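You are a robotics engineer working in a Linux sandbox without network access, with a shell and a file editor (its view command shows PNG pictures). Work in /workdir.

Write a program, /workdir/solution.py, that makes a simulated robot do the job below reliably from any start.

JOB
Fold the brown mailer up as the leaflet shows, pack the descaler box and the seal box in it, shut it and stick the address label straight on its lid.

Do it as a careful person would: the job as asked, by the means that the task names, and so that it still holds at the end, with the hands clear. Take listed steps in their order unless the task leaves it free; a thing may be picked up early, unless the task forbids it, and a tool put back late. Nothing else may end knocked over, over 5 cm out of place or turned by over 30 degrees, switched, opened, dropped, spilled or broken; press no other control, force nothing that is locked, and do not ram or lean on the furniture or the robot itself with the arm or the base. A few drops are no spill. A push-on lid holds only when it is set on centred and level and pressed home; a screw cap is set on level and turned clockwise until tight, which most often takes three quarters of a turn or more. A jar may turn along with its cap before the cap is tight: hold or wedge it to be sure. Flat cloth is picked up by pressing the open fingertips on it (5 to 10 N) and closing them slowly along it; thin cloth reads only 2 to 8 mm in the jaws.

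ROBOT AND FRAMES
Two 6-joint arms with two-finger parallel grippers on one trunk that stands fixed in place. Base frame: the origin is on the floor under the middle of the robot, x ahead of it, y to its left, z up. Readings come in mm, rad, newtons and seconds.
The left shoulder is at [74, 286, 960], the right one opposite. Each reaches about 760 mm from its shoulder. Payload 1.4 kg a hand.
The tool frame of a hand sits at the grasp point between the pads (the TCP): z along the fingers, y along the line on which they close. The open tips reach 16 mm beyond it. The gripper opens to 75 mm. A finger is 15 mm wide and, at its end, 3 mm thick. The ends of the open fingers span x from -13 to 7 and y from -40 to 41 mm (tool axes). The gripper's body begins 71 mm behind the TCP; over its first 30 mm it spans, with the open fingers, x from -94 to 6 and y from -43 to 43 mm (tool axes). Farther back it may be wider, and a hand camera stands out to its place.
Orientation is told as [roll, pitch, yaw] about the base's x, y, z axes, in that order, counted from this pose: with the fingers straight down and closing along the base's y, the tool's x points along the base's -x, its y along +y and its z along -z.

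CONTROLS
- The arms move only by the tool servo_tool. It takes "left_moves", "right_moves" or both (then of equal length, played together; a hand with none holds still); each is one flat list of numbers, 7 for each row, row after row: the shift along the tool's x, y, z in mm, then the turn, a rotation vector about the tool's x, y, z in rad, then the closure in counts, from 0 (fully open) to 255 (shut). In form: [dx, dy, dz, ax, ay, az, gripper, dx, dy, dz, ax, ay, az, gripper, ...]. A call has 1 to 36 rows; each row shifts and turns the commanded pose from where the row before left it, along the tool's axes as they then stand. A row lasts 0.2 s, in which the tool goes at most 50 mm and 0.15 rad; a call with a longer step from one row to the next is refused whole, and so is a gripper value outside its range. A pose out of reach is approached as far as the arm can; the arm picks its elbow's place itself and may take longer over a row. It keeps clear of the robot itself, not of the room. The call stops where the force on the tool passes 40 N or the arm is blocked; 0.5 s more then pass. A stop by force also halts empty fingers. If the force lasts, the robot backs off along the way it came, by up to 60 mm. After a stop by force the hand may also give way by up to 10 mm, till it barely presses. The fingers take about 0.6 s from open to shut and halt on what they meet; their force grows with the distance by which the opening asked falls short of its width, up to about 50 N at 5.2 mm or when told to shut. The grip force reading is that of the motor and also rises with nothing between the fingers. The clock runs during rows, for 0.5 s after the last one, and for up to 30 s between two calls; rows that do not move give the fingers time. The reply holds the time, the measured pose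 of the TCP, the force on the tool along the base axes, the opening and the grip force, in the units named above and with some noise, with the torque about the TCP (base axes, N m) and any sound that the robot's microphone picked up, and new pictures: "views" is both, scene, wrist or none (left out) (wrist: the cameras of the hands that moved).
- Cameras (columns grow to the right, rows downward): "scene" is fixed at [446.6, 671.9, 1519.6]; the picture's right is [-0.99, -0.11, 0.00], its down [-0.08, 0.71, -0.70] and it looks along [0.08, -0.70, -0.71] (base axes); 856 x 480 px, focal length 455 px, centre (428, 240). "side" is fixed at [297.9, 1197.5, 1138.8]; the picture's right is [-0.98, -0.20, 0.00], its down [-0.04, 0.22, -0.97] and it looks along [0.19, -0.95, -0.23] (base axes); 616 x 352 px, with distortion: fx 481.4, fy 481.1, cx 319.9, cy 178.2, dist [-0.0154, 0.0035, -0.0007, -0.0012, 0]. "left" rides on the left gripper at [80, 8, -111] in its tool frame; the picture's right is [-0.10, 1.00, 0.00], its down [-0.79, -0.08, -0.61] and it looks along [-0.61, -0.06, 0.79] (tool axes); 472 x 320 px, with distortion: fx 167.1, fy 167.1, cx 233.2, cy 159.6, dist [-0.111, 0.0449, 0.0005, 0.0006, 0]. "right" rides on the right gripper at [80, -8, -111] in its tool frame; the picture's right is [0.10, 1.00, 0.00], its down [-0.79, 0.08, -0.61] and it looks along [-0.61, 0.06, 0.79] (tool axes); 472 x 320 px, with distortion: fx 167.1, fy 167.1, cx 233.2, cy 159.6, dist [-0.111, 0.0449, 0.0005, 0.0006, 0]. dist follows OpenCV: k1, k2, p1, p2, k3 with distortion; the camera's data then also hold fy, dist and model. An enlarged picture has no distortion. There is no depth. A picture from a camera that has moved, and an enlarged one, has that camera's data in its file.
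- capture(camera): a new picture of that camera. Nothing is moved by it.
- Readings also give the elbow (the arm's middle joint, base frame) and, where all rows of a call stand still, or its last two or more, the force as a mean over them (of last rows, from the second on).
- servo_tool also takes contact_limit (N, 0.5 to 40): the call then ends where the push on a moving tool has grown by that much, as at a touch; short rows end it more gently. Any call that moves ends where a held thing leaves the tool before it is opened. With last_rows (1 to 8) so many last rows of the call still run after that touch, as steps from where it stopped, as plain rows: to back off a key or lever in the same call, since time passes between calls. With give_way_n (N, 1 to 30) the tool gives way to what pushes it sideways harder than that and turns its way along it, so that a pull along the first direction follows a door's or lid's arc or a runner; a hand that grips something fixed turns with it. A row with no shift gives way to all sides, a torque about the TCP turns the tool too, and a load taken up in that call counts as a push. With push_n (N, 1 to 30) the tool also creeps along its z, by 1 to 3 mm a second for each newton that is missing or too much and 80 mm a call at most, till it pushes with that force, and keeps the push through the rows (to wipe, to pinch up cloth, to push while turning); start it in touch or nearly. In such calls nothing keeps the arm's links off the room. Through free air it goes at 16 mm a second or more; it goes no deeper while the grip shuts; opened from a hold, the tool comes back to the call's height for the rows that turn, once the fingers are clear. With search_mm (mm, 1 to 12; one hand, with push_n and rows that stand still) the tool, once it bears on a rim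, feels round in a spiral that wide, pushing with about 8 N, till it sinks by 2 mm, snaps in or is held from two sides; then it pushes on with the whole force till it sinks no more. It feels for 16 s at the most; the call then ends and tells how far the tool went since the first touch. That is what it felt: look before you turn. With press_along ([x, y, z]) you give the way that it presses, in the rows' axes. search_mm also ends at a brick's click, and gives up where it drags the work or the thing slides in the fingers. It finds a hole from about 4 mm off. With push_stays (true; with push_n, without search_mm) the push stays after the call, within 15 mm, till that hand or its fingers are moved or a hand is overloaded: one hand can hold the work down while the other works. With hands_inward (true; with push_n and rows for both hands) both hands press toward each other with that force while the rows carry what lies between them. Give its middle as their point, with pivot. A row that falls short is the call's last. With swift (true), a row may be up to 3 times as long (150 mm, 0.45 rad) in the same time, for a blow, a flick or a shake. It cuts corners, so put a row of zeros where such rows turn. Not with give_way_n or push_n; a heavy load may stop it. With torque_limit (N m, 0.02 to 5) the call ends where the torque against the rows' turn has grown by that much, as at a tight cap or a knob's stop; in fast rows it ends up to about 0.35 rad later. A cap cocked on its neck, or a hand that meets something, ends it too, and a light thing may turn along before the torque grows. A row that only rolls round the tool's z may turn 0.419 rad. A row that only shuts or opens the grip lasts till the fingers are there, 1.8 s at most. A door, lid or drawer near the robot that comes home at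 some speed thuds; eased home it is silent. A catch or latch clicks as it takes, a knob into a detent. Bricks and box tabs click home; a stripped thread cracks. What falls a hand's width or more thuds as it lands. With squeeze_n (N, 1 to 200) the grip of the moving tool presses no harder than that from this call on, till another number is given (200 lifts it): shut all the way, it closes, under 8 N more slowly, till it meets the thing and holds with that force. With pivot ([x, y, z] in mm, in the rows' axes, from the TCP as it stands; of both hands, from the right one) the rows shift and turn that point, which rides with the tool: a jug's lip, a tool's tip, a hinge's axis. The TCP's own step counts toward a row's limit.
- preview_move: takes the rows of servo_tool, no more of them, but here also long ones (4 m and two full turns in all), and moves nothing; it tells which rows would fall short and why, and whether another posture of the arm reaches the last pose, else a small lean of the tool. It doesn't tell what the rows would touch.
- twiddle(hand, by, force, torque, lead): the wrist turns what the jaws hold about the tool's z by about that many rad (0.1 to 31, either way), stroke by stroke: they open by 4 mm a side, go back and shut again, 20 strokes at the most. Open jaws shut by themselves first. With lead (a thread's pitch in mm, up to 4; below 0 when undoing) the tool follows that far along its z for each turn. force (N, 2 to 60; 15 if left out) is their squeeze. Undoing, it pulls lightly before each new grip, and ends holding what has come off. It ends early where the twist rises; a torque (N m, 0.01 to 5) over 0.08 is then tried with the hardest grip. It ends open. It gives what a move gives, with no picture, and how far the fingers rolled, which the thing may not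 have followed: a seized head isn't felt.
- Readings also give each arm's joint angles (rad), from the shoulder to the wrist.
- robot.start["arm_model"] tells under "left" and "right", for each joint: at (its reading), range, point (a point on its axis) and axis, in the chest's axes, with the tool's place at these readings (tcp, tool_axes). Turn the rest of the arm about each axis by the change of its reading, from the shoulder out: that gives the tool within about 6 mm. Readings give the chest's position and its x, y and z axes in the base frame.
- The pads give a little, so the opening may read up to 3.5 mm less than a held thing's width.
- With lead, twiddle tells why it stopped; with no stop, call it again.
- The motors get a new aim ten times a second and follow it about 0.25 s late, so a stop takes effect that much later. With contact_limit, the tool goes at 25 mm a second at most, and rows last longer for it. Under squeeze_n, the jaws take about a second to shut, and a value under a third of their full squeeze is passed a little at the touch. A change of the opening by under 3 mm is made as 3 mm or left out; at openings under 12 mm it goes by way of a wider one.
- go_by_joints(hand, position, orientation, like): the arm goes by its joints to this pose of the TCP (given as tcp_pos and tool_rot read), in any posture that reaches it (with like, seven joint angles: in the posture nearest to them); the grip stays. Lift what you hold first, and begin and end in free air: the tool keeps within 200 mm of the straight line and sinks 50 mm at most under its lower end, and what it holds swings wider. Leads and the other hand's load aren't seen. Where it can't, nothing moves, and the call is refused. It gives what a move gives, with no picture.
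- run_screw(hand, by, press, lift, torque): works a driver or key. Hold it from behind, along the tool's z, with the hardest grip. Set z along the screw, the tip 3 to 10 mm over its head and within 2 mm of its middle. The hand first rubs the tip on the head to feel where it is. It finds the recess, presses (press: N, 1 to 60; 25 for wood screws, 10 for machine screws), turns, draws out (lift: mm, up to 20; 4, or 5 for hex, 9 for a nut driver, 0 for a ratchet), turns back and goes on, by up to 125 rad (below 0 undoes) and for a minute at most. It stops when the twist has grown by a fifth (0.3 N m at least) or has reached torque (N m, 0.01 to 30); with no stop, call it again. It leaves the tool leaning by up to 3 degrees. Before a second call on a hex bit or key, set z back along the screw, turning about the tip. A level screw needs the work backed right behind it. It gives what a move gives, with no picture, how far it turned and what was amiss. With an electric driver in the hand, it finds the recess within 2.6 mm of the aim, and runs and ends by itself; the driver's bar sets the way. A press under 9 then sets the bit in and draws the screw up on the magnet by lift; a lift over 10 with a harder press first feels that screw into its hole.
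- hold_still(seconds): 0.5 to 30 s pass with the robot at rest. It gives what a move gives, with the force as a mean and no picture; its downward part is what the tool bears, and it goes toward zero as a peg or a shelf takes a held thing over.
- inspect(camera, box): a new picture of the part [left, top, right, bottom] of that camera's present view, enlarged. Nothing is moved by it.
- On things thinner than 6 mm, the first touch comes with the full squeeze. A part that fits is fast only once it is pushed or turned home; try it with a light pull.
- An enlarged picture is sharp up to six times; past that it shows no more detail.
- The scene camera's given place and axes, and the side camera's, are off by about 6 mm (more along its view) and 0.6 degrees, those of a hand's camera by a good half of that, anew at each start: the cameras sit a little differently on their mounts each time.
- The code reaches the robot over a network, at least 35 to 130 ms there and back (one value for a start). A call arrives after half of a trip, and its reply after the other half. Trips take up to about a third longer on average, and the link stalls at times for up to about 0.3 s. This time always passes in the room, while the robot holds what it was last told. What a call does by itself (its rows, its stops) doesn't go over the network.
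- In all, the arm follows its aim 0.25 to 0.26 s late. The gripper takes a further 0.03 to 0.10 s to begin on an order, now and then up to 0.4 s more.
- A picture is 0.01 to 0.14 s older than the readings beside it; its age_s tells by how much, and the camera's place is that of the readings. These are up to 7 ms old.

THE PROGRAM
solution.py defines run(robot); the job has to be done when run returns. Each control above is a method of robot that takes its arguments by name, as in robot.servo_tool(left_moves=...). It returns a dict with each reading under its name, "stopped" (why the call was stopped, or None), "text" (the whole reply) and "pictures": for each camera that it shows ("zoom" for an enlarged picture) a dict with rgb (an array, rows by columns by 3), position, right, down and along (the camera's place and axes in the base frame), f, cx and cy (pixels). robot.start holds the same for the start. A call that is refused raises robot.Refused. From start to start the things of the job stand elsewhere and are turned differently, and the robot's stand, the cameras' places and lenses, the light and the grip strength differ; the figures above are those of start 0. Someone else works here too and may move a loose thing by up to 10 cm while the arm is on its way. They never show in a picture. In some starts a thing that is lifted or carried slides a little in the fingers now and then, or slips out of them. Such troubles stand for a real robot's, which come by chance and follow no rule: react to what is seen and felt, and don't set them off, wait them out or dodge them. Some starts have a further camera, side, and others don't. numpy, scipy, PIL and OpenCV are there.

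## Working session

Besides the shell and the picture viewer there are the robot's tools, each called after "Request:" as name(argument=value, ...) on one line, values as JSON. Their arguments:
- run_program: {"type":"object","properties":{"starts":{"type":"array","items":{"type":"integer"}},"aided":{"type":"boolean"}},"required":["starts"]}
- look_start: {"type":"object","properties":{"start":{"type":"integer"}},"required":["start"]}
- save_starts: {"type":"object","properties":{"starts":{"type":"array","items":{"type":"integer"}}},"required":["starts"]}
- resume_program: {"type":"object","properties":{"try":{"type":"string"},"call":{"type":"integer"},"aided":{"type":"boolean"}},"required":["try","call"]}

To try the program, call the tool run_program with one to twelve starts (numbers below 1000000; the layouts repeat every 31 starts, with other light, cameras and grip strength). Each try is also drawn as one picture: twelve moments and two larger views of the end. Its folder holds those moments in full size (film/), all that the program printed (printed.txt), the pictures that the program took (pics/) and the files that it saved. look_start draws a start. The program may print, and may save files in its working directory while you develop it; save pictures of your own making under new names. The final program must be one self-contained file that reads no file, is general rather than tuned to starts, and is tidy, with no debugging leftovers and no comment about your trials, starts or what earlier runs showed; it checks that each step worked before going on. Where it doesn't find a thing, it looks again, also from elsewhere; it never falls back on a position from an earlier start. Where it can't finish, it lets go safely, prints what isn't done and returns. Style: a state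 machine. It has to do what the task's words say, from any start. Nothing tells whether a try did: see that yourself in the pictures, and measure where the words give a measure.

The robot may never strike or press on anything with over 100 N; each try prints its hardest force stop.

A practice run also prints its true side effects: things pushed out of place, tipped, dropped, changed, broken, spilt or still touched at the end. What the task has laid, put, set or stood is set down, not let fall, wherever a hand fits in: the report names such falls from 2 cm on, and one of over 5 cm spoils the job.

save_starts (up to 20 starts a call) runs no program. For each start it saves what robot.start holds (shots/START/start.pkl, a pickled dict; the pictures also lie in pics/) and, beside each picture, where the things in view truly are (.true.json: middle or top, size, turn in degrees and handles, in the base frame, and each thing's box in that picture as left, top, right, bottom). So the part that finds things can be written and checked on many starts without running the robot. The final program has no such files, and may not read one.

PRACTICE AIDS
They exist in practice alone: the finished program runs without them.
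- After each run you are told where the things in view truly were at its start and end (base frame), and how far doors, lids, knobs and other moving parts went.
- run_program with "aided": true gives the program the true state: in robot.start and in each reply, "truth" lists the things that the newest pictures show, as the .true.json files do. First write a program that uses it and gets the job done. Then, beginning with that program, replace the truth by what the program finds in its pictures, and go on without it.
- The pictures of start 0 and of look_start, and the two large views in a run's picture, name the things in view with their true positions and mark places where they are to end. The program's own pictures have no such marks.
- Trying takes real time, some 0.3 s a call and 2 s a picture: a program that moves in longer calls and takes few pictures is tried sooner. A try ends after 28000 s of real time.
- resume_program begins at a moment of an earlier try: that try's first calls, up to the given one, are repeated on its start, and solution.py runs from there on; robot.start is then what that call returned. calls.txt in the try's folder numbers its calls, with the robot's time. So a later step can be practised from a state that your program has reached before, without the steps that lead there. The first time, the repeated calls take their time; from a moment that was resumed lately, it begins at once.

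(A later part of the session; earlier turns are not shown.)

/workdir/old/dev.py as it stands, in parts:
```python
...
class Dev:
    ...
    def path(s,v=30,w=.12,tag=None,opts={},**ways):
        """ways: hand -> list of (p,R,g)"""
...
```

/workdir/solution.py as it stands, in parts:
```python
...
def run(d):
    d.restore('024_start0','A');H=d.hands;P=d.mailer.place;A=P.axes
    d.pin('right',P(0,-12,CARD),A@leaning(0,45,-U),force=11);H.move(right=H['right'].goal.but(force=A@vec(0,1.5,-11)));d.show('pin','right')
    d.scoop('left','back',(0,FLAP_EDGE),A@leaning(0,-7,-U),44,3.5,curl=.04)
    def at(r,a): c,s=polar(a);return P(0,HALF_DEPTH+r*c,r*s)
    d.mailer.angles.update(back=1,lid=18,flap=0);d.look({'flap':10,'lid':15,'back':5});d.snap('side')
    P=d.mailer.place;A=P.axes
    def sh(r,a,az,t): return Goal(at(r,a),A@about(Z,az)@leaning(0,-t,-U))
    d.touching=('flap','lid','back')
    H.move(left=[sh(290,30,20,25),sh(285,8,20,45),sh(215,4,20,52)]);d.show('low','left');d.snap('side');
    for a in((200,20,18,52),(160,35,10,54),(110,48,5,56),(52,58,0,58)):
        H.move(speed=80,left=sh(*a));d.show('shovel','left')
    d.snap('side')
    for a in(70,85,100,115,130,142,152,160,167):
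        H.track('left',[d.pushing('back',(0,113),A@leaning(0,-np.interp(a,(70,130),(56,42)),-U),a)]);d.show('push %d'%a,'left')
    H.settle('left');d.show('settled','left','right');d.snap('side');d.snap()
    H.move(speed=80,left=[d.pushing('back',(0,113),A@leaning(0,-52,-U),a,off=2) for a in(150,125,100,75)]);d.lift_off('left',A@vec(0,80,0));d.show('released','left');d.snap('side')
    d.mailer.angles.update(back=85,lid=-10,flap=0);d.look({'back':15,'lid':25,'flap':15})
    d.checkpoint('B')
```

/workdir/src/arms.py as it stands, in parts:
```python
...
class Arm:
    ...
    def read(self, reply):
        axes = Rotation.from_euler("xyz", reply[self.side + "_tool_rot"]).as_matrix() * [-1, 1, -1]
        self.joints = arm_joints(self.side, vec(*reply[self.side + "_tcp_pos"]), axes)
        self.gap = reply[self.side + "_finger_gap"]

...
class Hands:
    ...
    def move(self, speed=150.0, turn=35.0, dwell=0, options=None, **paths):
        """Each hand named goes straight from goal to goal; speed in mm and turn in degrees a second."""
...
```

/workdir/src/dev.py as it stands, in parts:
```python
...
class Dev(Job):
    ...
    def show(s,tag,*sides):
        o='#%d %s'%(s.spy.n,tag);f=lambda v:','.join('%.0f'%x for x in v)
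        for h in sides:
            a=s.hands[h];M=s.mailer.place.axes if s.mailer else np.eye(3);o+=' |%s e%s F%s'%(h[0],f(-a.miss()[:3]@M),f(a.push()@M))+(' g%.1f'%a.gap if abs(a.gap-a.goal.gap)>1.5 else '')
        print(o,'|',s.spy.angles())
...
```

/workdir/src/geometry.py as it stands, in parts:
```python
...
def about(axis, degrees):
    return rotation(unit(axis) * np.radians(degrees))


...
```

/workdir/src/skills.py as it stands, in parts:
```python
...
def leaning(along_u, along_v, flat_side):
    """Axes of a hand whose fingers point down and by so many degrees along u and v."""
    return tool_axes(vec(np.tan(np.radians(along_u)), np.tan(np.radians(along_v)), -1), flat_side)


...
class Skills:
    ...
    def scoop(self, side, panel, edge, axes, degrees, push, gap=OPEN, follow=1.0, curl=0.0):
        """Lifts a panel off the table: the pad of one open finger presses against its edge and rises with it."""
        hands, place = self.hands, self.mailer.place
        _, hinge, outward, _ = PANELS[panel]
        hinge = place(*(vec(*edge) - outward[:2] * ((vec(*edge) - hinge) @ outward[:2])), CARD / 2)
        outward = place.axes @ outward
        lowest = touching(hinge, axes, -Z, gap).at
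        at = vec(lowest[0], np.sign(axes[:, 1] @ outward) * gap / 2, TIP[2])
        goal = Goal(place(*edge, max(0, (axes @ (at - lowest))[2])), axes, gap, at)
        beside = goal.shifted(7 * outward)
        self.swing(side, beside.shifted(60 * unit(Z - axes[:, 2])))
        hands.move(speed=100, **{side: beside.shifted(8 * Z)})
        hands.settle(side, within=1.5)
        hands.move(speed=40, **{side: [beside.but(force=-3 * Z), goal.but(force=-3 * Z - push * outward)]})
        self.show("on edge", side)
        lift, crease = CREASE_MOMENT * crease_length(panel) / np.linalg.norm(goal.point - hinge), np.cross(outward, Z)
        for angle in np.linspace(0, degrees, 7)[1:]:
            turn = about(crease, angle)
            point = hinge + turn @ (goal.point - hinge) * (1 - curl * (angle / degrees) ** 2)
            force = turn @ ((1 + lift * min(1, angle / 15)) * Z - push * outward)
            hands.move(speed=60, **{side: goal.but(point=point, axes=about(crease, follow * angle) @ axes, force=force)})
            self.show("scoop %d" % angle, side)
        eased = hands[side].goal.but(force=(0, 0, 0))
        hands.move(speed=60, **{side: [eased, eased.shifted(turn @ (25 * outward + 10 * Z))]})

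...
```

Request:
resume_program(try="024_start0", call=133, aided=true)

```text
start 0: the program ran to its end; ended at 266 s after 24 calls; force stops 0; side effects: sp box is still touched; picture: runs/029_start0/film.png
truly, at the start (base frame, mm): brown mailer middle [424.0, 115.0, 741.0], turned -84.0 degrees; descaler box middle [561.0, -416.0, 762.0], turned -17.0 degrees; brown mailer inside top [428.0, 115.0, 743.0], turned -84.0 degrees; seal box middle [586.0, -335.0, 761.0], turned -17.0 degrees; address label middle [616.0, -241.0, 827.0], turned -17.0 degrees; brown mailer right front ear middle [345.0, -16.0, 741.0], turned to -0.0 degrees (shut 90.0, open 0.0); brown mailer front wall middle [332.0, 106.0, 741.0], turned to 0.0 degrees (shut 90.0, open 0.0); brown mailer right outer wall middle [437.0, -15.0, 741.0], turned to 0.0 degrees (shut 90.0, open 0.0); brown mailer right wall top middle [440.0, -49.0, 741.0], turned to 0.0 degrees (shut 90.0, open 0.0); brown mailer left front ear middle [321.0, 228.0, 741.0], turned to -0.0 degrees (shut 90.0, open 0.0); brown mailer right inner wall middle [443.0, -84.0, 741.0], turned to 0.0 degrees (shut 90.0, open 0.0); brown mailer left outer wall middle [412.0, 244.0, 741.0], turned to 0.0 degrees (shut 90.0, open 0.0); brown mailer right back ear middle [527.0, 2.0, 741.0], turned to 0.0 degrees (shut 90.0, open 0.0); brown mailer back wall middle [517.0, 124.0, 741.0], turned to -0.0 degrees (shut 90.0, open 0.0); brown mailer left wall top middle [408.0, 279.0, 741.0], turned to 0.0 degrees (shut 90.0, open 0.0); brown mailer left inner wall middle [405.0, 313.0, 741.0], turned to 0.0 degrees (shut 90.0, open 0.0)
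truly, at the end (base frame, mm): brown mailer middle [399.0, 234.0, 741.0], turned 9.0 degrees; descaler box middle [561.0, -416.0, 762.0], turned -17.0 degrees; brown mailer inside top [399.0, 238.0, 743.0], turned 9.0 degrees; seal box middle [586.0, -335.0, 761.0], turned -17.0 degrees; address label middle [616.0, -241.0, 827.0], turned -17.0 degrees; brown mailer front wall middle [413.0, 143.0, 742.0], turned to 0.1 degrees (shut 90.0, open 0.0); brown mailer back wall middle [385.0, 327.0, 741.0], turned to -0.0 degrees (shut 90.0, open 0.0); brown mailer left outer wall middle [271.0, 215.0, 742.0], turned to 0.1 degrees (shut 90.0, open 0.0); brown mailer right outer wall middle [528.0, 254.0, 742.0], turned to 0.0 degrees (shut 90.0, open 0.0); brown mailer left front ear middle [292.0, 125.0, 742.0], turned to 0.0 degrees (shut 90.0, open 0.0); brown mailer right front ear middle [534.0, 162.0, 742.0], turned to 0.0 degrees (shut 90.0, open 0.0); brown mailer lid middle [372.0, 416.0, 749.0], turned to 7.4 degrees (shut 90.0, open 0.0); brown mailer tuck flap middle [359.0, 502.0, 761.0], turned to 0.6 degrees (shut 90.0, open 0.0); brown mailer left wall top middle [236.0, 210.0, 742.0], turned to -0.0 degrees (shut 90.0, open 0.0); brown mailer left back ear middle [265.0, 307.0, 742.0], turned to 0.0 degrees (shut 90.0, open 0.0); brown mailer right wall top middle [562.0, 259.0, 742.0], turned to -0.0 degrees (shut 90.0, open 0.0)
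truly, parts that move: brown mailer right front ear turns from 90 (shut) to 0 (open) degrees: -0 at the start, -0 to -0 on the way, 0 at the end; brown mailer front wall turns from 90 (shut) to 0 (open) degrees: 0 at the start, 0 to 0.1 on the way, 0.1 at the end; brown mailer right outer wall turns from 90 (shut) to 0 (open) degrees: 0 at the start, 0 to 0 on the way, 0 at the end; brown mailer right wall top turns from 90 (shut) to 0 (open) degrees: 0 at the start, 0 to 0 on the way, -0 at the end; brown mailer left front ear turns from 90 (shut) to 0 (open) degrees: -0 at the start, -0 to -0 on the way, 0 at the end; brown mailer right inner wall turns from 90 (shut) to 0 (open) degrees: 0 at the start, 0 to 0 on the way, 0 at the end; brown mailer left outer wall turns from 90 (shut) to 0 (open) degrees: 0 at the start, 0 to 0.1 on the way, 0.1 at the end; brown mailer right back ear turns from 90 (shut) to 0 (open) degrees: 0 at the start, 0 to 0 on the way, 0 at the end
#139 pin |r e-1,-1,2 F-0,1,-11 | 399,235,741 y9 
#145 on edge |l e0,7,1 F-0,-4,-4 | 399,235,741 y9 
#146 scoop 7 |l e-0,-2,-4 F-0,-3,1 | 399,234,741 y9 B=3 LID=3
#147 scoop 14 |l e-0,-1,-4 F-0,-3,1 | 399,234,741 y9 B=7 LID=7 TF=2
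#148 scoop 22 |l e-0,0,-4 F0,-4,0 | 399,234,741 y9 B=11 LID=11 TF=3
#149 scoop 29 |l e-1,2,-4 F0,-4,0 | 399,234,741 y9 B=14 LID=16 TF=5
#150 scoop 36 |l e-0,2,-4 F-0,-4,-0 | 399,234,741 y9 B=14 LID=25 TF=5
#151 scoop 44 |l e3,-12,-10 F-0,-0,-1 | 399,234,741 y9 LID=7
   seen  q0.92 ~3 ~3 ~1 [401.3 232.2] 8.1 lid=7 flap=-2
TROUBLE the left hand cannot reach [353. 572. 780.] ['File "solution.py", line 13, in run']
#156 trouble |l e-1,-3,-8 F-0,0,0 |r e-1,-2,1 F-0,1,-11 | 399,234,741 y9 LID=7
```

```bash
cd /workdir && python3 - <<'EOF'
s=open('src/skills.py').read()
i=s.index('        for angle in np.linspace(0, degrees, 7)');j=s.index('        eased = ')
s=s[:i]+'''        path = []
        for angle in np.linspace(0, degrees, 7)[1:]:
            turn = about(crease, angle)
            point = hinge + turn @ (goal.point - hinge) * (1 - curl * (angle / degrees) ** 2)
            force = turn @ ((1 + lift * min(1, angle / 15)) * Z - push * outward)
            path.append(goal.but(point=point, axes=about(crease, follow * angle) @ axes, force=force))
        hands.move(speed=200, turn=42, **{side: path})
        self.show("scooped", side)
'''+s[j:]
open('src/skills.py','w').write(s)
s=open('solution.py').read()
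s=s.replace("leaning(0,-7,-U),44,3.5","leaning(0,-5,-U),44,4.5").replace("[sh(290,30,20,25),sh(285,8,20,45),sh(215,4,20,52)]","[sh(280,30,20,20),sh(265,6,25,42),sh(255,2,25,45),sh(215,3,22,50)]")
open('solution.py','w').write(s)
EOF
python3 mock.py 0
```

```text
MOCK run 18 {'arms': 4}
mock done
```

```bash
cd /workdir && ls && wc -l src/*.py solution.py && cat src/geometry.py src/arms.py
```

```text
layouts.json
mock.py
mont.py
old
pics
plot.py
rect.py
runs
shots
solution.py
src
start0
state_a.pkl
state_b.pkl
t_vis.py
truepose.json
  277 src/arms.py
  221 src/cameras.py
   67 src/dev.py
   65 src/geometry.py
   47 src/job.py
   71 src/mailer.py
  181 src/seeing.py
  181 src/skills.py
   22 solution.py
 1132 total
import cv2
import numpy as np
from scipy.ndimage import gaussian_filter1d, map_coordinates
from scipy.optimize import least_squares
from scipy.spatial.transform import Rotation

# ---------------------------------------------------------------- geometry (mm, N; degrees where named so)

TABLE = 740.0
X, Y, Z = np.eye(3)


def vec(*values):
    return np.array(values, float)


def unit(v):
    return np.asarray(v, float) / np.linalg.norm(v)


def rotation(vector):
    return cv2.Rodrigues(np.array(vector, float))[0]


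def rotation_vector(matrix):
    return Rotation.from_matrix(matrix).as_rotvec()


def about(axis, degrees):
    return rotation(unit(axis) * np.radians(degrees))


def polar(degrees):
    return np.cos(np.radians(degrees)), np.sin(np.radians(degrees))


def wrap(degrees, period=360.0):
    return (degrees + period / 2) % period - period / 2


def tool_axes(fingers, flat_side):
    """Axes of a hand whose fingers point one way and whose flat (camera) side faces another."""
    z = unit(fingers)
    x = unit(flat_side - z * (z @ flat_side))
    return np.column_stack([x, np.cross(z, x), z])


class Frame:
    """A place on the table: an origin, turned about the vertical by yaw degrees."""

    def __init__(self, x, y, yaw, z=TABLE):
        self.origin, self.yaw, self.axes = vec(x, y, z), float(yaw), about(Z, yaw)

    def __call__(self, *point):
        return self.origin + np.asarray(point if len(point) == 3 else point[0], float) @ self.axes.T

    def local(self, point):
        return (point - self.origin) @ self.axes

    def moved(self, dx, dy, turn):
        return Frame(self.origin[0] + dx, self.origin[1] + dy, self.yaw + turn, self.origin[2])


class Trouble(Exception):
    """A step did not go as it should."""
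from geometry import *

# ---------------------------------------------------------------- the arms

SHOULDER = {"left": vec(60, 300, 960), "right": vec(60, -300, 960)}
UPPER_ARM, FOREARM, WRIST, HAND, HAND_OFFSET, ELBOW_BEND = 264.0, 252.3, 74.0, 166.5, 43.3, 0.2402
JOINT_LOW = vec(-2.583, -1.536, 0.49, -1.536, 0.035, -2.059)
JOINT_HIGH = vec(2.583, 2.059, 3.054, 1.536, 3.107, 2.059)
SERVO_GIVE = 1e-3 / vec(80, 80, 80, 10, 10, 10)  # rad per N mm, seen in the readings
LINK_GIVE = 1e-3 * np.radians([0.05, 0.03, 0.02, 0.55, 0.8, 0.6])  # rad per N mm, not seen in them
JOINT_PLAY = np.radians([0.12, 0.03, 0, 0, 0.03, 0.05])
OPEN = 75.0
TIP = vec(0, 0, 16)


def arm_points(side, q):
    """Tool position and axes, and the shoulder, elbow and two wrist points, at these joint angles."""
    out = vec(np.cos(q[0]), np.sin(q[0]), 0)
    across = vec(-out[1], out[0], 0)

    def link(angle):
        return np.sin(angle) * out + np.cos(angle) * Z

    pitch = q[1] + q[2] + q[3]
    shoulder = SHOULDER[side] + 20 * out
    elbow = shoulder + UPPER_ARM * link(q[1])
    wrist = elbow + FOREARM * link(q[1] + q[2] - ELBOW_BEND)
    knuckle = wrist + WRIST * link(pitch)
    z = link(pitch) * np.sin(q[4]) - across * np.cos(q[4])
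    y0 = link(pitch) * np.cos(q[4]) + across * np.sin(q[4])
    x0 = link(pitch + np.pi / 2)
    x, y = x0 * np.cos(q[5]) + y0 * np.sin(q[5]), y0 * np.cos(q[5]) - x0 * np.sin(q[5])
    return knuckle + HAND * z + HAND_OFFSET * x, np.array([x, y, z]).T, (shoulder, elbow, wrist, knuckle)


def arm_joints(side, position, axes):
    """Joint angles that put the tool there; a pose too far away gives a straight elbow."""
    x, z = axes[:, 0], axes[:, 2]
    knuckle = position - HAND * z - HAND_OFFSET * x - SHOULDER[side]
    heading = np.arctan2(knuckle[1], knuckle[0])
    out = vec(np.cos(heading), np.sin(heading), 0)
    across = vec(-out[1], out[0], 0)
    pitch = np.arctan2(z @ out, z[2]) % (2 * np.pi)
    swing = np.arccos(np.clip(-z @ across, -1, 1))
    r, h = knuckle @ out - 20 - WRIST * np.sin(pitch), knuckle[2] - WRIST * np.cos(pitch)
    elbow = np.arccos(np.clip((r * r + h * h - UPPER_ARM**2 - FOREARM**2) / (2 * UPPER_ARM * FOREARM), -1, 1))
    lift = np.arctan2(r, h) - np.arctan2(FOREARM * np.sin(elbow), UPPER_ARM + FOREARM * np.cos(elbow))
    x0 = np.cos(pitch) * out - np.sin(pitch) * Z
    y0 = (np.sin(pitch) * out + np.cos(pitch) * Z) * np.cos(swing) + across * np.sin(swing)
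    return vec(heading, lift, elbow + ELBOW_BEND, pitch - lift - elbow - ELBOW_BEND, swing, np.arctan2(x @ y0, x @ x0))


def joint_room(q):
    return min((q - JOINT_LOW).min(), (JOINT_HIGH - q).min())


def jacobian(side, q, at):
    """Motion (shift over turn) of a point of the tool for each joint."""
    position, axes, (shoulder, elbow, wrist, knuckle) = arm_points(side, q)
    across = vec(-np.sin(q[0]), np.cos(q[0]), 0)
    spin = np.array([Z, across, across, across, np.cross(knuckle - wrist, across) / WRIST, axes[:, 2]])
    levers = position + axes @ at - np.array([SHOULDER[side], shoulder, elbow, wrist, knuckle, knuckle])
    return np.vstack([np.cross(spin, levers).T, spin.T])


def sag(side, q):
    """How far the hand's weight bends the wrist."""
    return LINK_GIVE * vec(0, 0, 0, 1, 1, 0) * jacobian(side, q, vec(-30, 0, -120))[2] * -8.8


def arm_spheres(side, q, gap):
    """Rows of x, y, z, radius that cover an arm."""
    position, axes, (shoulder, elbow, wrist, knuckle) = arm_points(side, q)
    back = np.cross(knuckle - wrist, vec(-np.sin(q[0]), np.cos(q[0]), 0)) / WRIST
    rods = [(shoulder, elbow, 42, 7), (elbow, wrist, 40, 8), (wrist, knuckle, 34, 3),
            (knuckle + 25 * back, knuckle + 60 * back, 32, 2), (wrist + 25 * back, wrist + 55 * back, 28, 2)]
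    hand = [((-43, 0, -180), (-43, 0, -100), 30, 4), ((0, 0, -118), (70, 0, -118), 12, 4), ((87, 0, -118),) * 2 + (22, 1)]
    hand += [((-82, y, -78), (-8, y, -78), 17, 4) for y in (-28, 0, 28)]
    for s in (-1, 1):
        y = s * gap / 2
        hand += [((-88, y + s * 13, -58), (-6, y + s * 13, -58), 15, 5), ((-50, y + s * 9, -40), (-4, y + s * 9, -36), 12, 3),
                 ((-22, y + s * 6, -16), (-2, y + s * 6, -16), 10, 2), ((-6, y + s * 3, -2), (0, y + s, 10), 8, 2)]
    rods += [(position + axes @ a, position + axes @ b, r, n) for a, b, r, n in hand]
    return np.vstack([np.c_[np.linspace(a, b, n), np.full(n, r)] for a, b, r, n in rods])


def gap_between(a, b):
    return (np.linalg.norm(a[:, None, :3] - b[None, :, :3], axis=2) - a[:, None, 3] - b[None, :, 3]).min()


def gap_to_trunk(spheres):
    s = spheres[5:]
    return (np.hypot(np.maximum(s[:, 0] - 178, 0), np.maximum(abs(s[:, 2] - 850) - 50, 0)) - s[:, 3]).min()


class Goal:
    """Where a point of the tool is to be, how the tool is turned, its opening, and the force it exerts there."""

    def __init__(self, point, axes, gap=0.0, at=TIP, force=(0, 0, 0)):
        self.point, self.axes, self.gap = np.array(point, float), axes, float(gap)
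        self.at, self.force = np.array(at, float), np.array(force, float)

    @property
    def position(self):
        return self.point - self.axes @ self.at

    def but(self, **changes):
        return Goal(**{**vars(self), **changes})

    def shifted(self, shift, **changes):
        return self.but(point=self.point + shift, **changes)

    def held_at(self, at):
        return self.but(point=self.position + self.axes @ at, at=at)

    def turned(self, centre, turn, **changes):
        return self.but(point=centre + turn @ (self.point - centre), axes=turn @ self.axes).but(**changes)

    def toward(self, other, t):
        start = self.held_at(other.at)
        return other.but(point=start.point + t * (other.point - start.point), force=start.force + t * (other.force - start.force),
                         axes=start.axes @ rotation(t * rotation_vector(start.axes.T @ other.axes)))


class Arm:
    """One arm: its readings, its present aim, and how its true pose differs from the read one."""

    def __init__(self, side, reply):
        self.side = side
        self.errors = np.zeros(17)  # joint zeros, shift and tilt of the shoulder, shift and turn of the camera
        self.read(reply)
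        self.resync()

    def read(self, reply):
        axes = Rotation.from_euler("xyz", reply[self.side + "_tool_rot"]).as_matrix() * [-1, 1, -1]
        self.joints = arm_joints(self.side, vec(*reply[self.side + "_tcp_pos"]), axes)
        self.gap = reply[self.side + "_finger_gap"]

    def resync(self):
        self.aim, self.trim = self.joints.copy(), np.zeros(6)
        self.goal = Goal(*self.pose(), gap=getattr(self, "goal", self).gap, at=np.zeros(3))

    def bent(self, joints):
        strain = self.aim - joints
        return joints + sag(self.side, joints) - strain * LINK_GIVE / SERVO_GIVE - JOINT_PLAY * np.tanh(strain / 0.003)

    def pose_at(self, bent, errors):
        position, axes, _ = arm_points(self.side, bent + errors[:6])
        tilt, base = rotation([*errors[9:11], 0]), SHOULDER[self.side]
        return base + errors[6:9] + tilt @ (position - base), tilt @ axes

    def pose(self):
        return self.pose_at(self.bent(self.joints), self.errors)

    def point(self, at=TIP):
        position, axes = self.pose()
        return position + axes @ at

    def joints_for(self, goal):
        tilt, base = rotation([*self.errors[9:11], 0]), SHOULDER[self.side]
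        q = arm_joints(self.side, base + (goal.position - base - self.errors[6:9]) @ tilt, tilt.T @ goal.axes) - self.errors[:6]
        return q - sag(self.side, q)

    def aim_for(self, goal):
        q = self.joints_for(goal)
        return q + (SERVO_GIVE + LINK_GIVE) * (goal.force @ jacobian(self.side, q, goal.at)[:3]) + self.trim

    def goal_at(self, joints, **rest):
        return Goal(*self.pose_at(joints + sag(self.side, joints), self.errors), at=np.zeros(3), **rest)

    def reaches(self, goal, room=0.05):
        return joint_room(self.joints_for(goal)) > room

    def push(self):
        """The force that the tool exerts, reckoned from how far the joints stay behind their aim."""
        weight = 1 / vec(1, 1.5, 1.5, 0.25, 0.15, 0.15)
        lever = jacobian(self.side, self.joints, self.goal.at)[:3].T
        return np.linalg.lstsq(lever * weight[:, None], (self.aim - self.joints) / SERVO_GIVE * weight, rcond=None)[0]

    def miss(self, pressed=()):
        """Shift and turn from the true pose to the goal, without the shift along the directions pressed."""
        position, axes = self.pose()
        shift = self.goal.point - position - axes @ self.goal.at
        for direction in pressed:
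            shift -= unit(direction) * (shift @ unit(direction))
        return np.r_[shift, rotation_vector(self.goal.axes @ axes.T)]

    def correct(self, pressed=(), gain=1.0):
        change = np.linalg.solve(jacobian(self.side, self.joints, self.goal.at), self.miss(pressed))
        limit = vec(0.04, 0.04, 0.05, 0.15, 0.15, 0.1)
        self.trim = np.clip(self.trim + gain * change, -limit, limit)


class Hands:
    """Moves both arms, in true coordinates."""

    def __init__(self, robot):
        self.robot, self.heard = robot, ""
        self.arms = {side: Arm(side, robot.start) for side in SHOULDER}

    def __getitem__(self, side):
        return self.arms[side]

    def take(self, reply):
        for arm in self.arms.values():
            arm.read(reply)
        self.heard += reply["text"]
        return reply

    def move(self, speed=150.0, turn=35.0, dwell=0, options=None, **paths):
        """Each hand named goes straight from goal to goal; speed in mm and turn in degrees a second."""
        paths = {side: path if isinstance(path, list) else [path] for side, path in paths.items()}
        steps = {side: [] for side in paths}
        last = {side: self[side].goal for side in paths}
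        for k in range(max(map(len, paths.values()))):
            goals = {side: path[min(k, len(path) - 1)] for side, path in paths.items()}
            seconds = 0.01
            for side, goal in goals.items():
                a, b = (arm_points(side, self[side].aim_for(g)) for g in (last[side], goal))
                seconds = max(seconds, np.linalg.norm(a[0] - b[0]) / speed,
                              np.degrees(np.linalg.norm(rotation_vector(a[1].T @ b[1]))) / turn)
            count = int(np.ceil(seconds / 0.2))
            for side, goal in goals.items():
                steps[side] += [last[side].toward(goal, (i + 1) / count) for i in range(count)]
            last = goals
        self.play({side: goals + goals[-1:] * dwell for side, goals in steps.items()}, options or {})

    def play(self, steps, options):
        rows = []
        aims = {side: self[side].aim for side in steps}
        for goals in (dict(zip(steps, row)) for row in zip(*steps.values())):
            targets = {side: self[side].aim_for(goal) for side, goal in goals.items()}
            legs = {}
            for side in steps:
                if joint_room(targets[side]) < 0:
                    raise Trouble(f"the {side} hand cannot reach {goals[side].point.round()}")
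                (p0, r0, _), (p1, r1, _) = arm_points(side, aims[side]), arm_points(side, targets[side])
                legs[side] = (p1 - p0) @ r0, rotation_vector(r0.T @ r1)
            count = int(max(max(np.linalg.norm(shift) / 49, np.linalg.norm(turn) / 0.148) for shift, turn in legs.values())) + 1
            for i in range(count):
                rows.append({side: ([*(shift @ rotation(turn * i / count) / count), *(turn / count),
                                     round(255 * (1 - np.clip(goals[side].gap / OPEN, 0, 1)))],
                                    aims[side] + (targets[side] - aims[side]) * (i + 1) / count, goals[side])
                             for side, (shift, turn) in legs.items()})
                rows[-1]["whole"] = i == count - 1
            aims = targets
        while rows:
            size = max(i for i, row in enumerate(rows[:36]) if row["whole"]) + 1
            batch, rows = rows[:size], rows[size:]
            moves = {side + "_moves": [float(v) for row in batch for v in row[side][0]] for side in steps}
            reply = self.take(self.robot.servo_tool(views="none", **moves, **options))
            for side in steps:
                _, self[side].aim, self[side].goal = batch[-1][side]
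            short = [key for key in reply if "out of reach" in key]
            if reply["stopped"] or short:
                for side in steps:
                    self[side].resync()
                raise Trouble(f"a move was cut short: {reply['stopped'] or reply[short[0]]}")

    def settle(self, side, pressed=(), within=0.7, tries=4):
        """Corrects the aim until the hand is at its goal, other than along the directions it presses."""
        arm = self[side]
        for _ in range(tries):
            miss = arm.miss(pressed)
            if np.linalg.norm(miss[:3]) < within and np.linalg.norm(miss[3:]) < 0.02:
                break
            arm.correct(pressed)
            self.move(dwell=1, **{side: arm.goal})

    def track(self, side, goals, pressed=(), speed=60.0):
        """Follows the goals one by one, correcting the aim on the way."""
        for goal in goals:
            self.move(speed=speed, **{side: goal})
            self[side].correct(pressed(goal) if callable(pressed) else pressed, gain=0.6)

    def wait(self, seconds=0.5):
        self.take(self.robot.hold_still(seconds=seconds))
```

```bash
cd /workdir && cat src/mailer.py src/skills.py
```

```text
from geometry import *

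# ---------------------------------------------------------------- the mailer
# Its own axes: u to its right, v toward its lid, from the middle of its floor.

CARD = 3.0
WALL = 63.0
HALF_DEPTH, HALF_WIDTH, EAR_HINGE, WING_HINGE = 61.5, 98.3, 94.8, 87.0
LID_HINGE, FLAP_HINGE, FLAP_EDGE, SIDE_EDGE = 124.4, 244.6, 303.0, 230.3
SIGN = {"left": -1, "right": 1}


def symmetric(half):
    return half + [(-u, v) for u, v in half[::-1]]


def panel_table():
    """name: (parent, a point of the hinge, the way in which the panel lies from it, corners)"""
    ear = [(EAR_HINGE, 64.5), (149, 64.5), (153, 68.5), (153, 106), (129, 120), (EAR_HINGE, 122)]
    wing = [(WING_HINGE, 128), (100, 131), (115, 140), (130, 158), (142, 178), (142, 220), (WING_HINGE, 238)]
    panels = {
        "floor": (None, (0, 0), Y, symmetric([(HALF_WIDTH, -HALF_DEPTH), (HALF_WIDTH, HALF_DEPTH)])),
        "front": ("floor", (0, -HALF_DEPTH), -Y, symmetric([(95, -LID_HINGE), (95, -HALF_DEPTH)])),
        "back": ("floor", (0, HALF_DEPTH), Y, symmetric([(95, HALF_DEPTH), (95, LID_HINGE)])),
        "lid": ("back", (0, LID_HINGE), Y, symmetric([(88, LID_HINGE), (88, FLAP_HINGE)])),
        "flap": ("lid", (0, FLAP_HINGE), Y, symmetric([(83, FLAP_HINGE), (83, 283), (77, 297), (63, FLAP_EDGE)])),
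    }
    for side, s in SIGN.items():
        for name, parent, hinge, corners in (
                ("front ear", "front", EAR_HINGE, [(u, -v) for u, v in ear[::-1]]),
                ("back ear", "back", EAR_HINGE, ear),
                ("wing", "lid", WING_HINGE, wing),
                ("outer", "floor", HALF_WIDTH, [(HALF_WIDTH, -63), (161.4, -63), (161.4, 63), (HALF_WIDTH, 63)]),
                ("rim", f"{side} outer", 161.4, [(161.4, -59), (168.2, -59), (168.2, 59), (161.4, 59)]),
                ("inner", f"{side} rim", 168.2, [(168.2, -59), (230, -56), (230, 56), (168.2, 59)])):
            panels[f"{side} {name}"] = parent, (s * hinge, 0), s * X, [(s * u, v) for u, v in corners[::s]]
    return panels


PANELS = panel_table()


def crease_length(panel):
    _, _, outward, corners = PANELS[panel]
    return np.ptp(np.array(corners) @ np.cross(outward, Z)[:2])


def panel_poses(angles):
    """For each panel the turn and shift that take its points from the flat blank to the folded mailer."""
    poses = {}
    for name, (parent, hinge, outward, _) in PANELS.items():
        turn, shift = poses.get(parent, (np.eye(3), np.zeros(3)))
        fold, pivot = about(np.cross(outward, Z), angles.get(name, 0.0)), vec(*hinge, CARD / 2)
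        poses[name] = turn @ fold, shift + turn @ (pivot - fold @ pivot)
    return poses


def blank_outline(step=3.0):
    """Points on the flat blank's upper edge, and the way along the edge (card on the left) at each."""
    lines = [[(11, -124.4), (95, -124.4)], [(95, -122), (129, -120), (153, -106), (153, -68.5)],
             [(168.2, -59), (230, -56), (230, -48)], [(230, -17), (230, 17)], [(230, 48), (230, 56), (168.2, 59)],
             [(153, 68.5), (153, 106), (129, 120), (105, 121.4)], [(115, 140), (130, 158), (142, 178), (142, 220), (90, 237)],
             [(83, 247), (83, 283), (77, 297), (63, 303), (0, 303)]]
    points, ways = [], []
    for line in lines + [[(-u, v) for u, v in line[::-1]] for line in lines]:
        for a, b in zip(line, line[1:]):
            a, b = vec(*a, CARD), vec(*b, CARD)
            count = max(1, int(np.linalg.norm(b - a) / step))
            points += [a + (b - a) * (i + 0.5) / count for i in range(count)]
            ways += [unit(b - a)] * count
    return np.array(points), np.array(ways)
from seeing import *

# ---------------------------------------------------------------- what both hands know how to do

CREASE_MOMENT = 0.9  # N mm for each mm of a crease's length
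U, V = X, Y
OTHER = {"left": "right", "right": "left"}
DETOURS = sorted((vec(aside, -lift, fold, lift - fold, 0, 0) for aside in (0, 0.3, 0.6) for lift in (0, 0.15, 0.3, 0.5, 0.75)
                  for fold in (0, 0.35, -0.3)), key=np.linalg.norm)


def leaning(along_u, along_v, flat_side):
    """Axes of a hand whose fingers point down and by so many degrees along u and v."""
    return tool_axes(vec(np.tan(np.radians(along_u)), np.tan(np.radians(along_v)), -1), flat_side)


def touching(point, axes, direction, gap=0.0, force=0.0):
    """The goal in which the foremost part of the fingertips meets a point, pushing in that direction."""
    corners = np.array([(x, s * (gap / 2 + y), TIP[2]) for x in (-7, 7) for s in (-1, 1) for y in (0, 3)])
    lead = corners @ axes.T @ direction
    weights = np.exp(lead - lead.max())
    return Goal(point, axes, gap, weights @ corners / weights.sum(), force * direction)


class Skills:
    def __init__(self, robot):
        self.hands = Hands(robot)
        self.eyes = Eyes(self.hands)
        self.mailer = None
        self.parking = {side: min((vec(-SIGN[side] * heading, 0.0, 1.65, 1.35, np.pi / 2, 0) for heading in (0.8, 1.2, 1.6, 2.0)),
                                  key=lambda joints: self.eyes.share_hidden(arm_spheres(side, joints, OPEN))) for side in SIGN}

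    def clearance(self, side, joints, gap, things):
        """The least distance of an arm from the robot, the table, the things on the board and the spheres given."""
        spheres = arm_spheres(side, joints, gap)
        beside_board = np.hypot(np.maximum(spheres[:, 1] - 30, 0), np.maximum(spheres[:, 2] - TABLE - 90, 0))
        return min(gap_to_trunk(spheres), gap_between(spheres, things),
                   (np.minimum(spheres[:, 2] - TABLE, beside_board) - spheres[:, 3]).min())

    def swing(self, side, goal):
        """Takes a hand through free air, by way of the joints, with the least detour that keeps it clear."""
        arm, other = self.hands[side], self.hands[OTHER[side]]
        things = arm_spheres(other.side, other.joints + other.errors[:6], other.gap)
        if self.mailer:
            things = np.vstack([things, self.mailer.spheres()])
        start, end, share = arm.joints_for(arm.goal), arm.joints_for(goal), np.linspace(0, 1, 13)[:, None]
        gap, best = max(arm.gap, goal.gap), (-np.inf, None)
        for detour in DETOURS:
            path = start + (end - start) * share + np.sin(np.pi * share) * detour * [-SIGN[side], 1, 1, 1, 1, 1]
            path[1:-1] = np.clip(path[1:-1], JOINT_LOW + 0.08, JOINT_HIGH - 0.08)
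            gaps = np.array([self.clearance(side, joints + arm.errors[:6], gap, things) for joints in path])
            spare = (gaps - np.minimum(20, np.minimum(gaps[0] + 60 * share, gaps[-1] + 60 * (1 - share))[:, 0] - 3)).min()
            best = max(best, (spare, path), key=lambda pair: pair[0])
            if spare >= 0:
                break
        arm.trim = np.zeros(6)
        count = 2 if abs(end - start).max() < 0.9 else 1
        self.hands.move(speed=240, turn=42, **{side: [arm.goal_at(joints, gap=goal.gap) for joints in best[1][count:-1:count]] + [goal]})

    def park(self, *sides):
        for side in sides:
            self.swing(side, self.hands[side].goal_at(self.parking[side], gap=OPEN))

    def look(self, doubts=(), drift=8.0):
        views = [self.eyes.scene_view(self.mailer.place(0, 30, 0), 300)] + [self.eyes.hand_view(side) for side in SIGN if abs(self.hands[side].joints - self.parking[side]).max() > 0.2]
        self.mailer, share, sure = fit_mailer(views, self.mailer, dict(doubts), drift)
        return views, share, sure

    def pin(self, side, point, axes, force=14.0, gap=0.0, above=90.0):
        """Presses the fingertips down on a point."""
        hands, goal = self.hands, touching(point, axes, -Z, gap, force)
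        free = goal.but(force=(0, 0, 0))
        self.swing(side, free.shifted(above * unit(Z - axes[:, 2])))
        hands.move(speed=100, **{side: free.shifted(6 * Z)})
        hands.settle(side, within=2)
        hands.move(speed=50, **{side: goal})

    def lift_off(self, side, way=None):
        """Takes the strain off an arm, sideways first, and draws the hand back."""
        arm = self.hands[side]
        free = Goal(*arm.pose(), arm.goal.gap, np.zeros(3)).held_at(arm.goal.at)
        way = 90 * unit(Z - free.axes[:, 2]) if way is None else way
        arm.trim = np.zeros(6)
        self.hands.move(speed=100, **{side: [free.but(force=Z * min(0, arm.goal.force[2]))] * 2 + [free, free.shifted(way)]})

    def scoop(self, side, panel, edge, axes, degrees, push, gap=OPEN, follow=1.0, curl=0.0):
        """Lifts a panel off the table: the pad of one open finger presses against its edge and rises with it."""
        hands, place = self.hands, self.mailer.place
        _, hinge, outward, _ = PANELS[panel]
        hinge = place(*(vec(*edge) - outward[:2] * ((vec(*edge) - hinge) @ outward[:2])), CARD / 2)
        outward = place.axes @ outward
        lowest = touching(hinge, axes, -Z, gap).at
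        at = vec(lowest[0], np.sign(axes[:, 1] @ outward) * gap / 2, TIP[2])
        goal = Goal(place(*edge, max(0, (axes @ (at - lowest))[2])), axes, gap, at)
        beside = goal.shifted(7 * outward)
        self.swing(side, beside.shifted(60 * unit(Z - axes[:, 2])))
        hands.move(speed=100, **{side: beside.shifted(8 * Z)})
        hands.settle(side, within=1.5)
        hands.move(speed=40, **{side: [beside.but(force=-3 * Z), goal.but(force=-3 * Z - push * outward)]})
        self.show("on edge", side)
        lift, crease = CREASE_MOMENT * crease_length(panel) / np.linalg.norm(goal.point - hinge), np.cross(outward, Z)
        path = []
        for angle in np.linspace(0, degrees, 7)[1:]:
            turn = about(crease, angle)
            point = hinge + turn @ (goal.point - hinge) * (1 - curl * (angle / degrees) ** 2)
            force = turn @ ((1 + lift * min(1, angle / 15)) * Z - push * outward)
            path.append(goal.but(point=point, axes=about(crease, follow * angle) @ axes, force=force))
        hands.move(speed=200, turn=42, **{side: path})
        self.show("scooped", side)
        eased = hands[side].goal.but(force=(0, 0, 0))
        hands.move(speed=60, **{side: [eased, eased.shifted(turn @ (25 * outward + 10 * Z))]})

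    def pushing(self, panel, spot, axes, angle, gap=0.0, off=0.0):
        """The goal in which the fingertips hold a panel at an angle by a spot on its underside, or stand off from it."""
        _, hinge, outward, _ = PANELS[panel]
        turn, shift = Mailer(self.mailer.place, {**self.mailer.angles, panel: angle}).poses()[panel]
        force = 0.0 if off else CREASE_MOMENT * crease_length(panel) / ((vec(*spot) - hinge) @ outward[:2])
        return touching(turn @ vec(*spot, -off) + shift, axes, turn[:, 2], gap, force)

    def calibration_goals(self, side, count):
        """Postures, as unlike each other as can be, from which the hand's camera sees the blank."""
        arm, place, choices = self.hands[side], self.mailer.place, []
        dice = np.random.default_rng(0)
        while len(choices) < 150:
            point = place(dice.uniform(-170, 130), dice.uniform(-170, 200), dice.uniform(45, 130))
            axes = rotation(vec(dice.uniform(-0.9, 0.9), dice.uniform(-0.8, 0.3), 0)) @ about(Z, dice.uniform(-150, 150)) @ tool_axes(-Z, -X)
            goal = Goal(point, axes, OPEN)
            eye, look = goal.position + axes @ CAMERA_PLACE[side], axes @ CAMERA_AXES[side][:, 2]
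            if look[2] > -0.55 or np.linalg.norm(eye + look * (TABLE - eye[2]) / look[2] - place(0, 50, 0)) > 150:
                continue
            joints = arm.joints_for(goal)
            spheres = arm_spheres(side, joints, OPEN)
            floor = TABLE + np.where(spheres[:, 1] < 90, 115, 35)
            if joint_room(joints) > 0.15 and gap_to_trunk(spheres) > 30 and (spheres[:, 2] - spheres[:, 3] > floor).all():
                choices.append((joints, goal))
        weight = vec(2, 1.5, 1, 1, 1.3, 0.5)
        chosen = [min(choices, key=lambda choice: abs(choice[0][4] - np.pi / 2) + abs(choice[0][5]) - 2 * joint_room(choice[0]))]
        while len(chosen) < count:
            chosen.append(max(choices, key=lambda choice: min(np.linalg.norm((choice[0] - c[0]) * weight) for c in chosen)))
        return [chosen[0][1]] + [goal for _, goal in sorted(chosen[1:], key=lambda choice: choice[0][5])]

    def calibrate(self):
        hands, eyes = self.hands, self.eyes
        scene = eyes.scene_view(self.mailer.place(0, 70, 0), 330)
        in_scene, score = find_blank(scene.camera)
        place, sightings, mounts = in_scene, [], {}
        self.mailer = Mailer(place)
        for side in SIGN:
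            arm, shots = hands[side], []
            goals = self.calibration_goals(side, 11)
            for goal in goals:
                self.swing(side, goal)
                hands.wait()
                camera = eyes.picture(side)
                shots.append((camera, joints_of_picture(arm, camera)))
            self.park(side)
            brightest = shots[0][0].placed(np.zeros(3), np.eye(3))
            brightest.image = np.percentile([camera.image for camera, _ in shots], 75, axis=0)
            mounts[side] = fit_mount(side, brightest)
            if mounts[side] is None:
                raise Trouble(f"the {side} hand's fingers were not seen")
            hidden = hand_mask(in_hand(brightest, side, mounts[side]), OPEN)
            for camera, joints in shots:
                pivot = arm.pose_at(joints, arm.errors)[0]
                found = locate_camera(true_camera(arm, camera, joints, arm.errors), place, hidden, pivot)
                if found:
                    seen = found[0].placed(place.local(found[0].position), place.axes.T @ found[0].axes)
                    sightings.append((side, joints, place.local(pivot), seen, found[1]))
                    place, misses = fit_arms(hands, sightings, mounts, place)
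            if sum(sighting[0] == side for sighting in sightings) < 7 or np.median(misses) > 2.5:
                raise Trouble(f"the {side} arm could not be measured against the blank")
        self.misses = misses
        pivot = in_scene.origin
        rough = np.r_[place.origin - pivot, 0, 0, np.radians(place.yaw - in_scene.yaw)]
        points, ways = blank_outline()
        moved = scene.camera.moved(rough, pivot)
        fit = fit_camera(moved, scene.warmth, place(points), ways @ place.axes.T, place.origin,
                         vec(3, 3, 10, 0.012, 0.012, 0.005), (6, 4, 3, 2), scene.hidden)
        true, given = moved.moved(fit[0], place.origin), eyes.scene
        eyes.scene_error = np.r_[true.position - given.position, rotation_vector(true.axes @ scene.camera.axes.T @ rotation(eyes.scene_error[0][3:]))], given.position
        self.mailer = Mailer(place)
```

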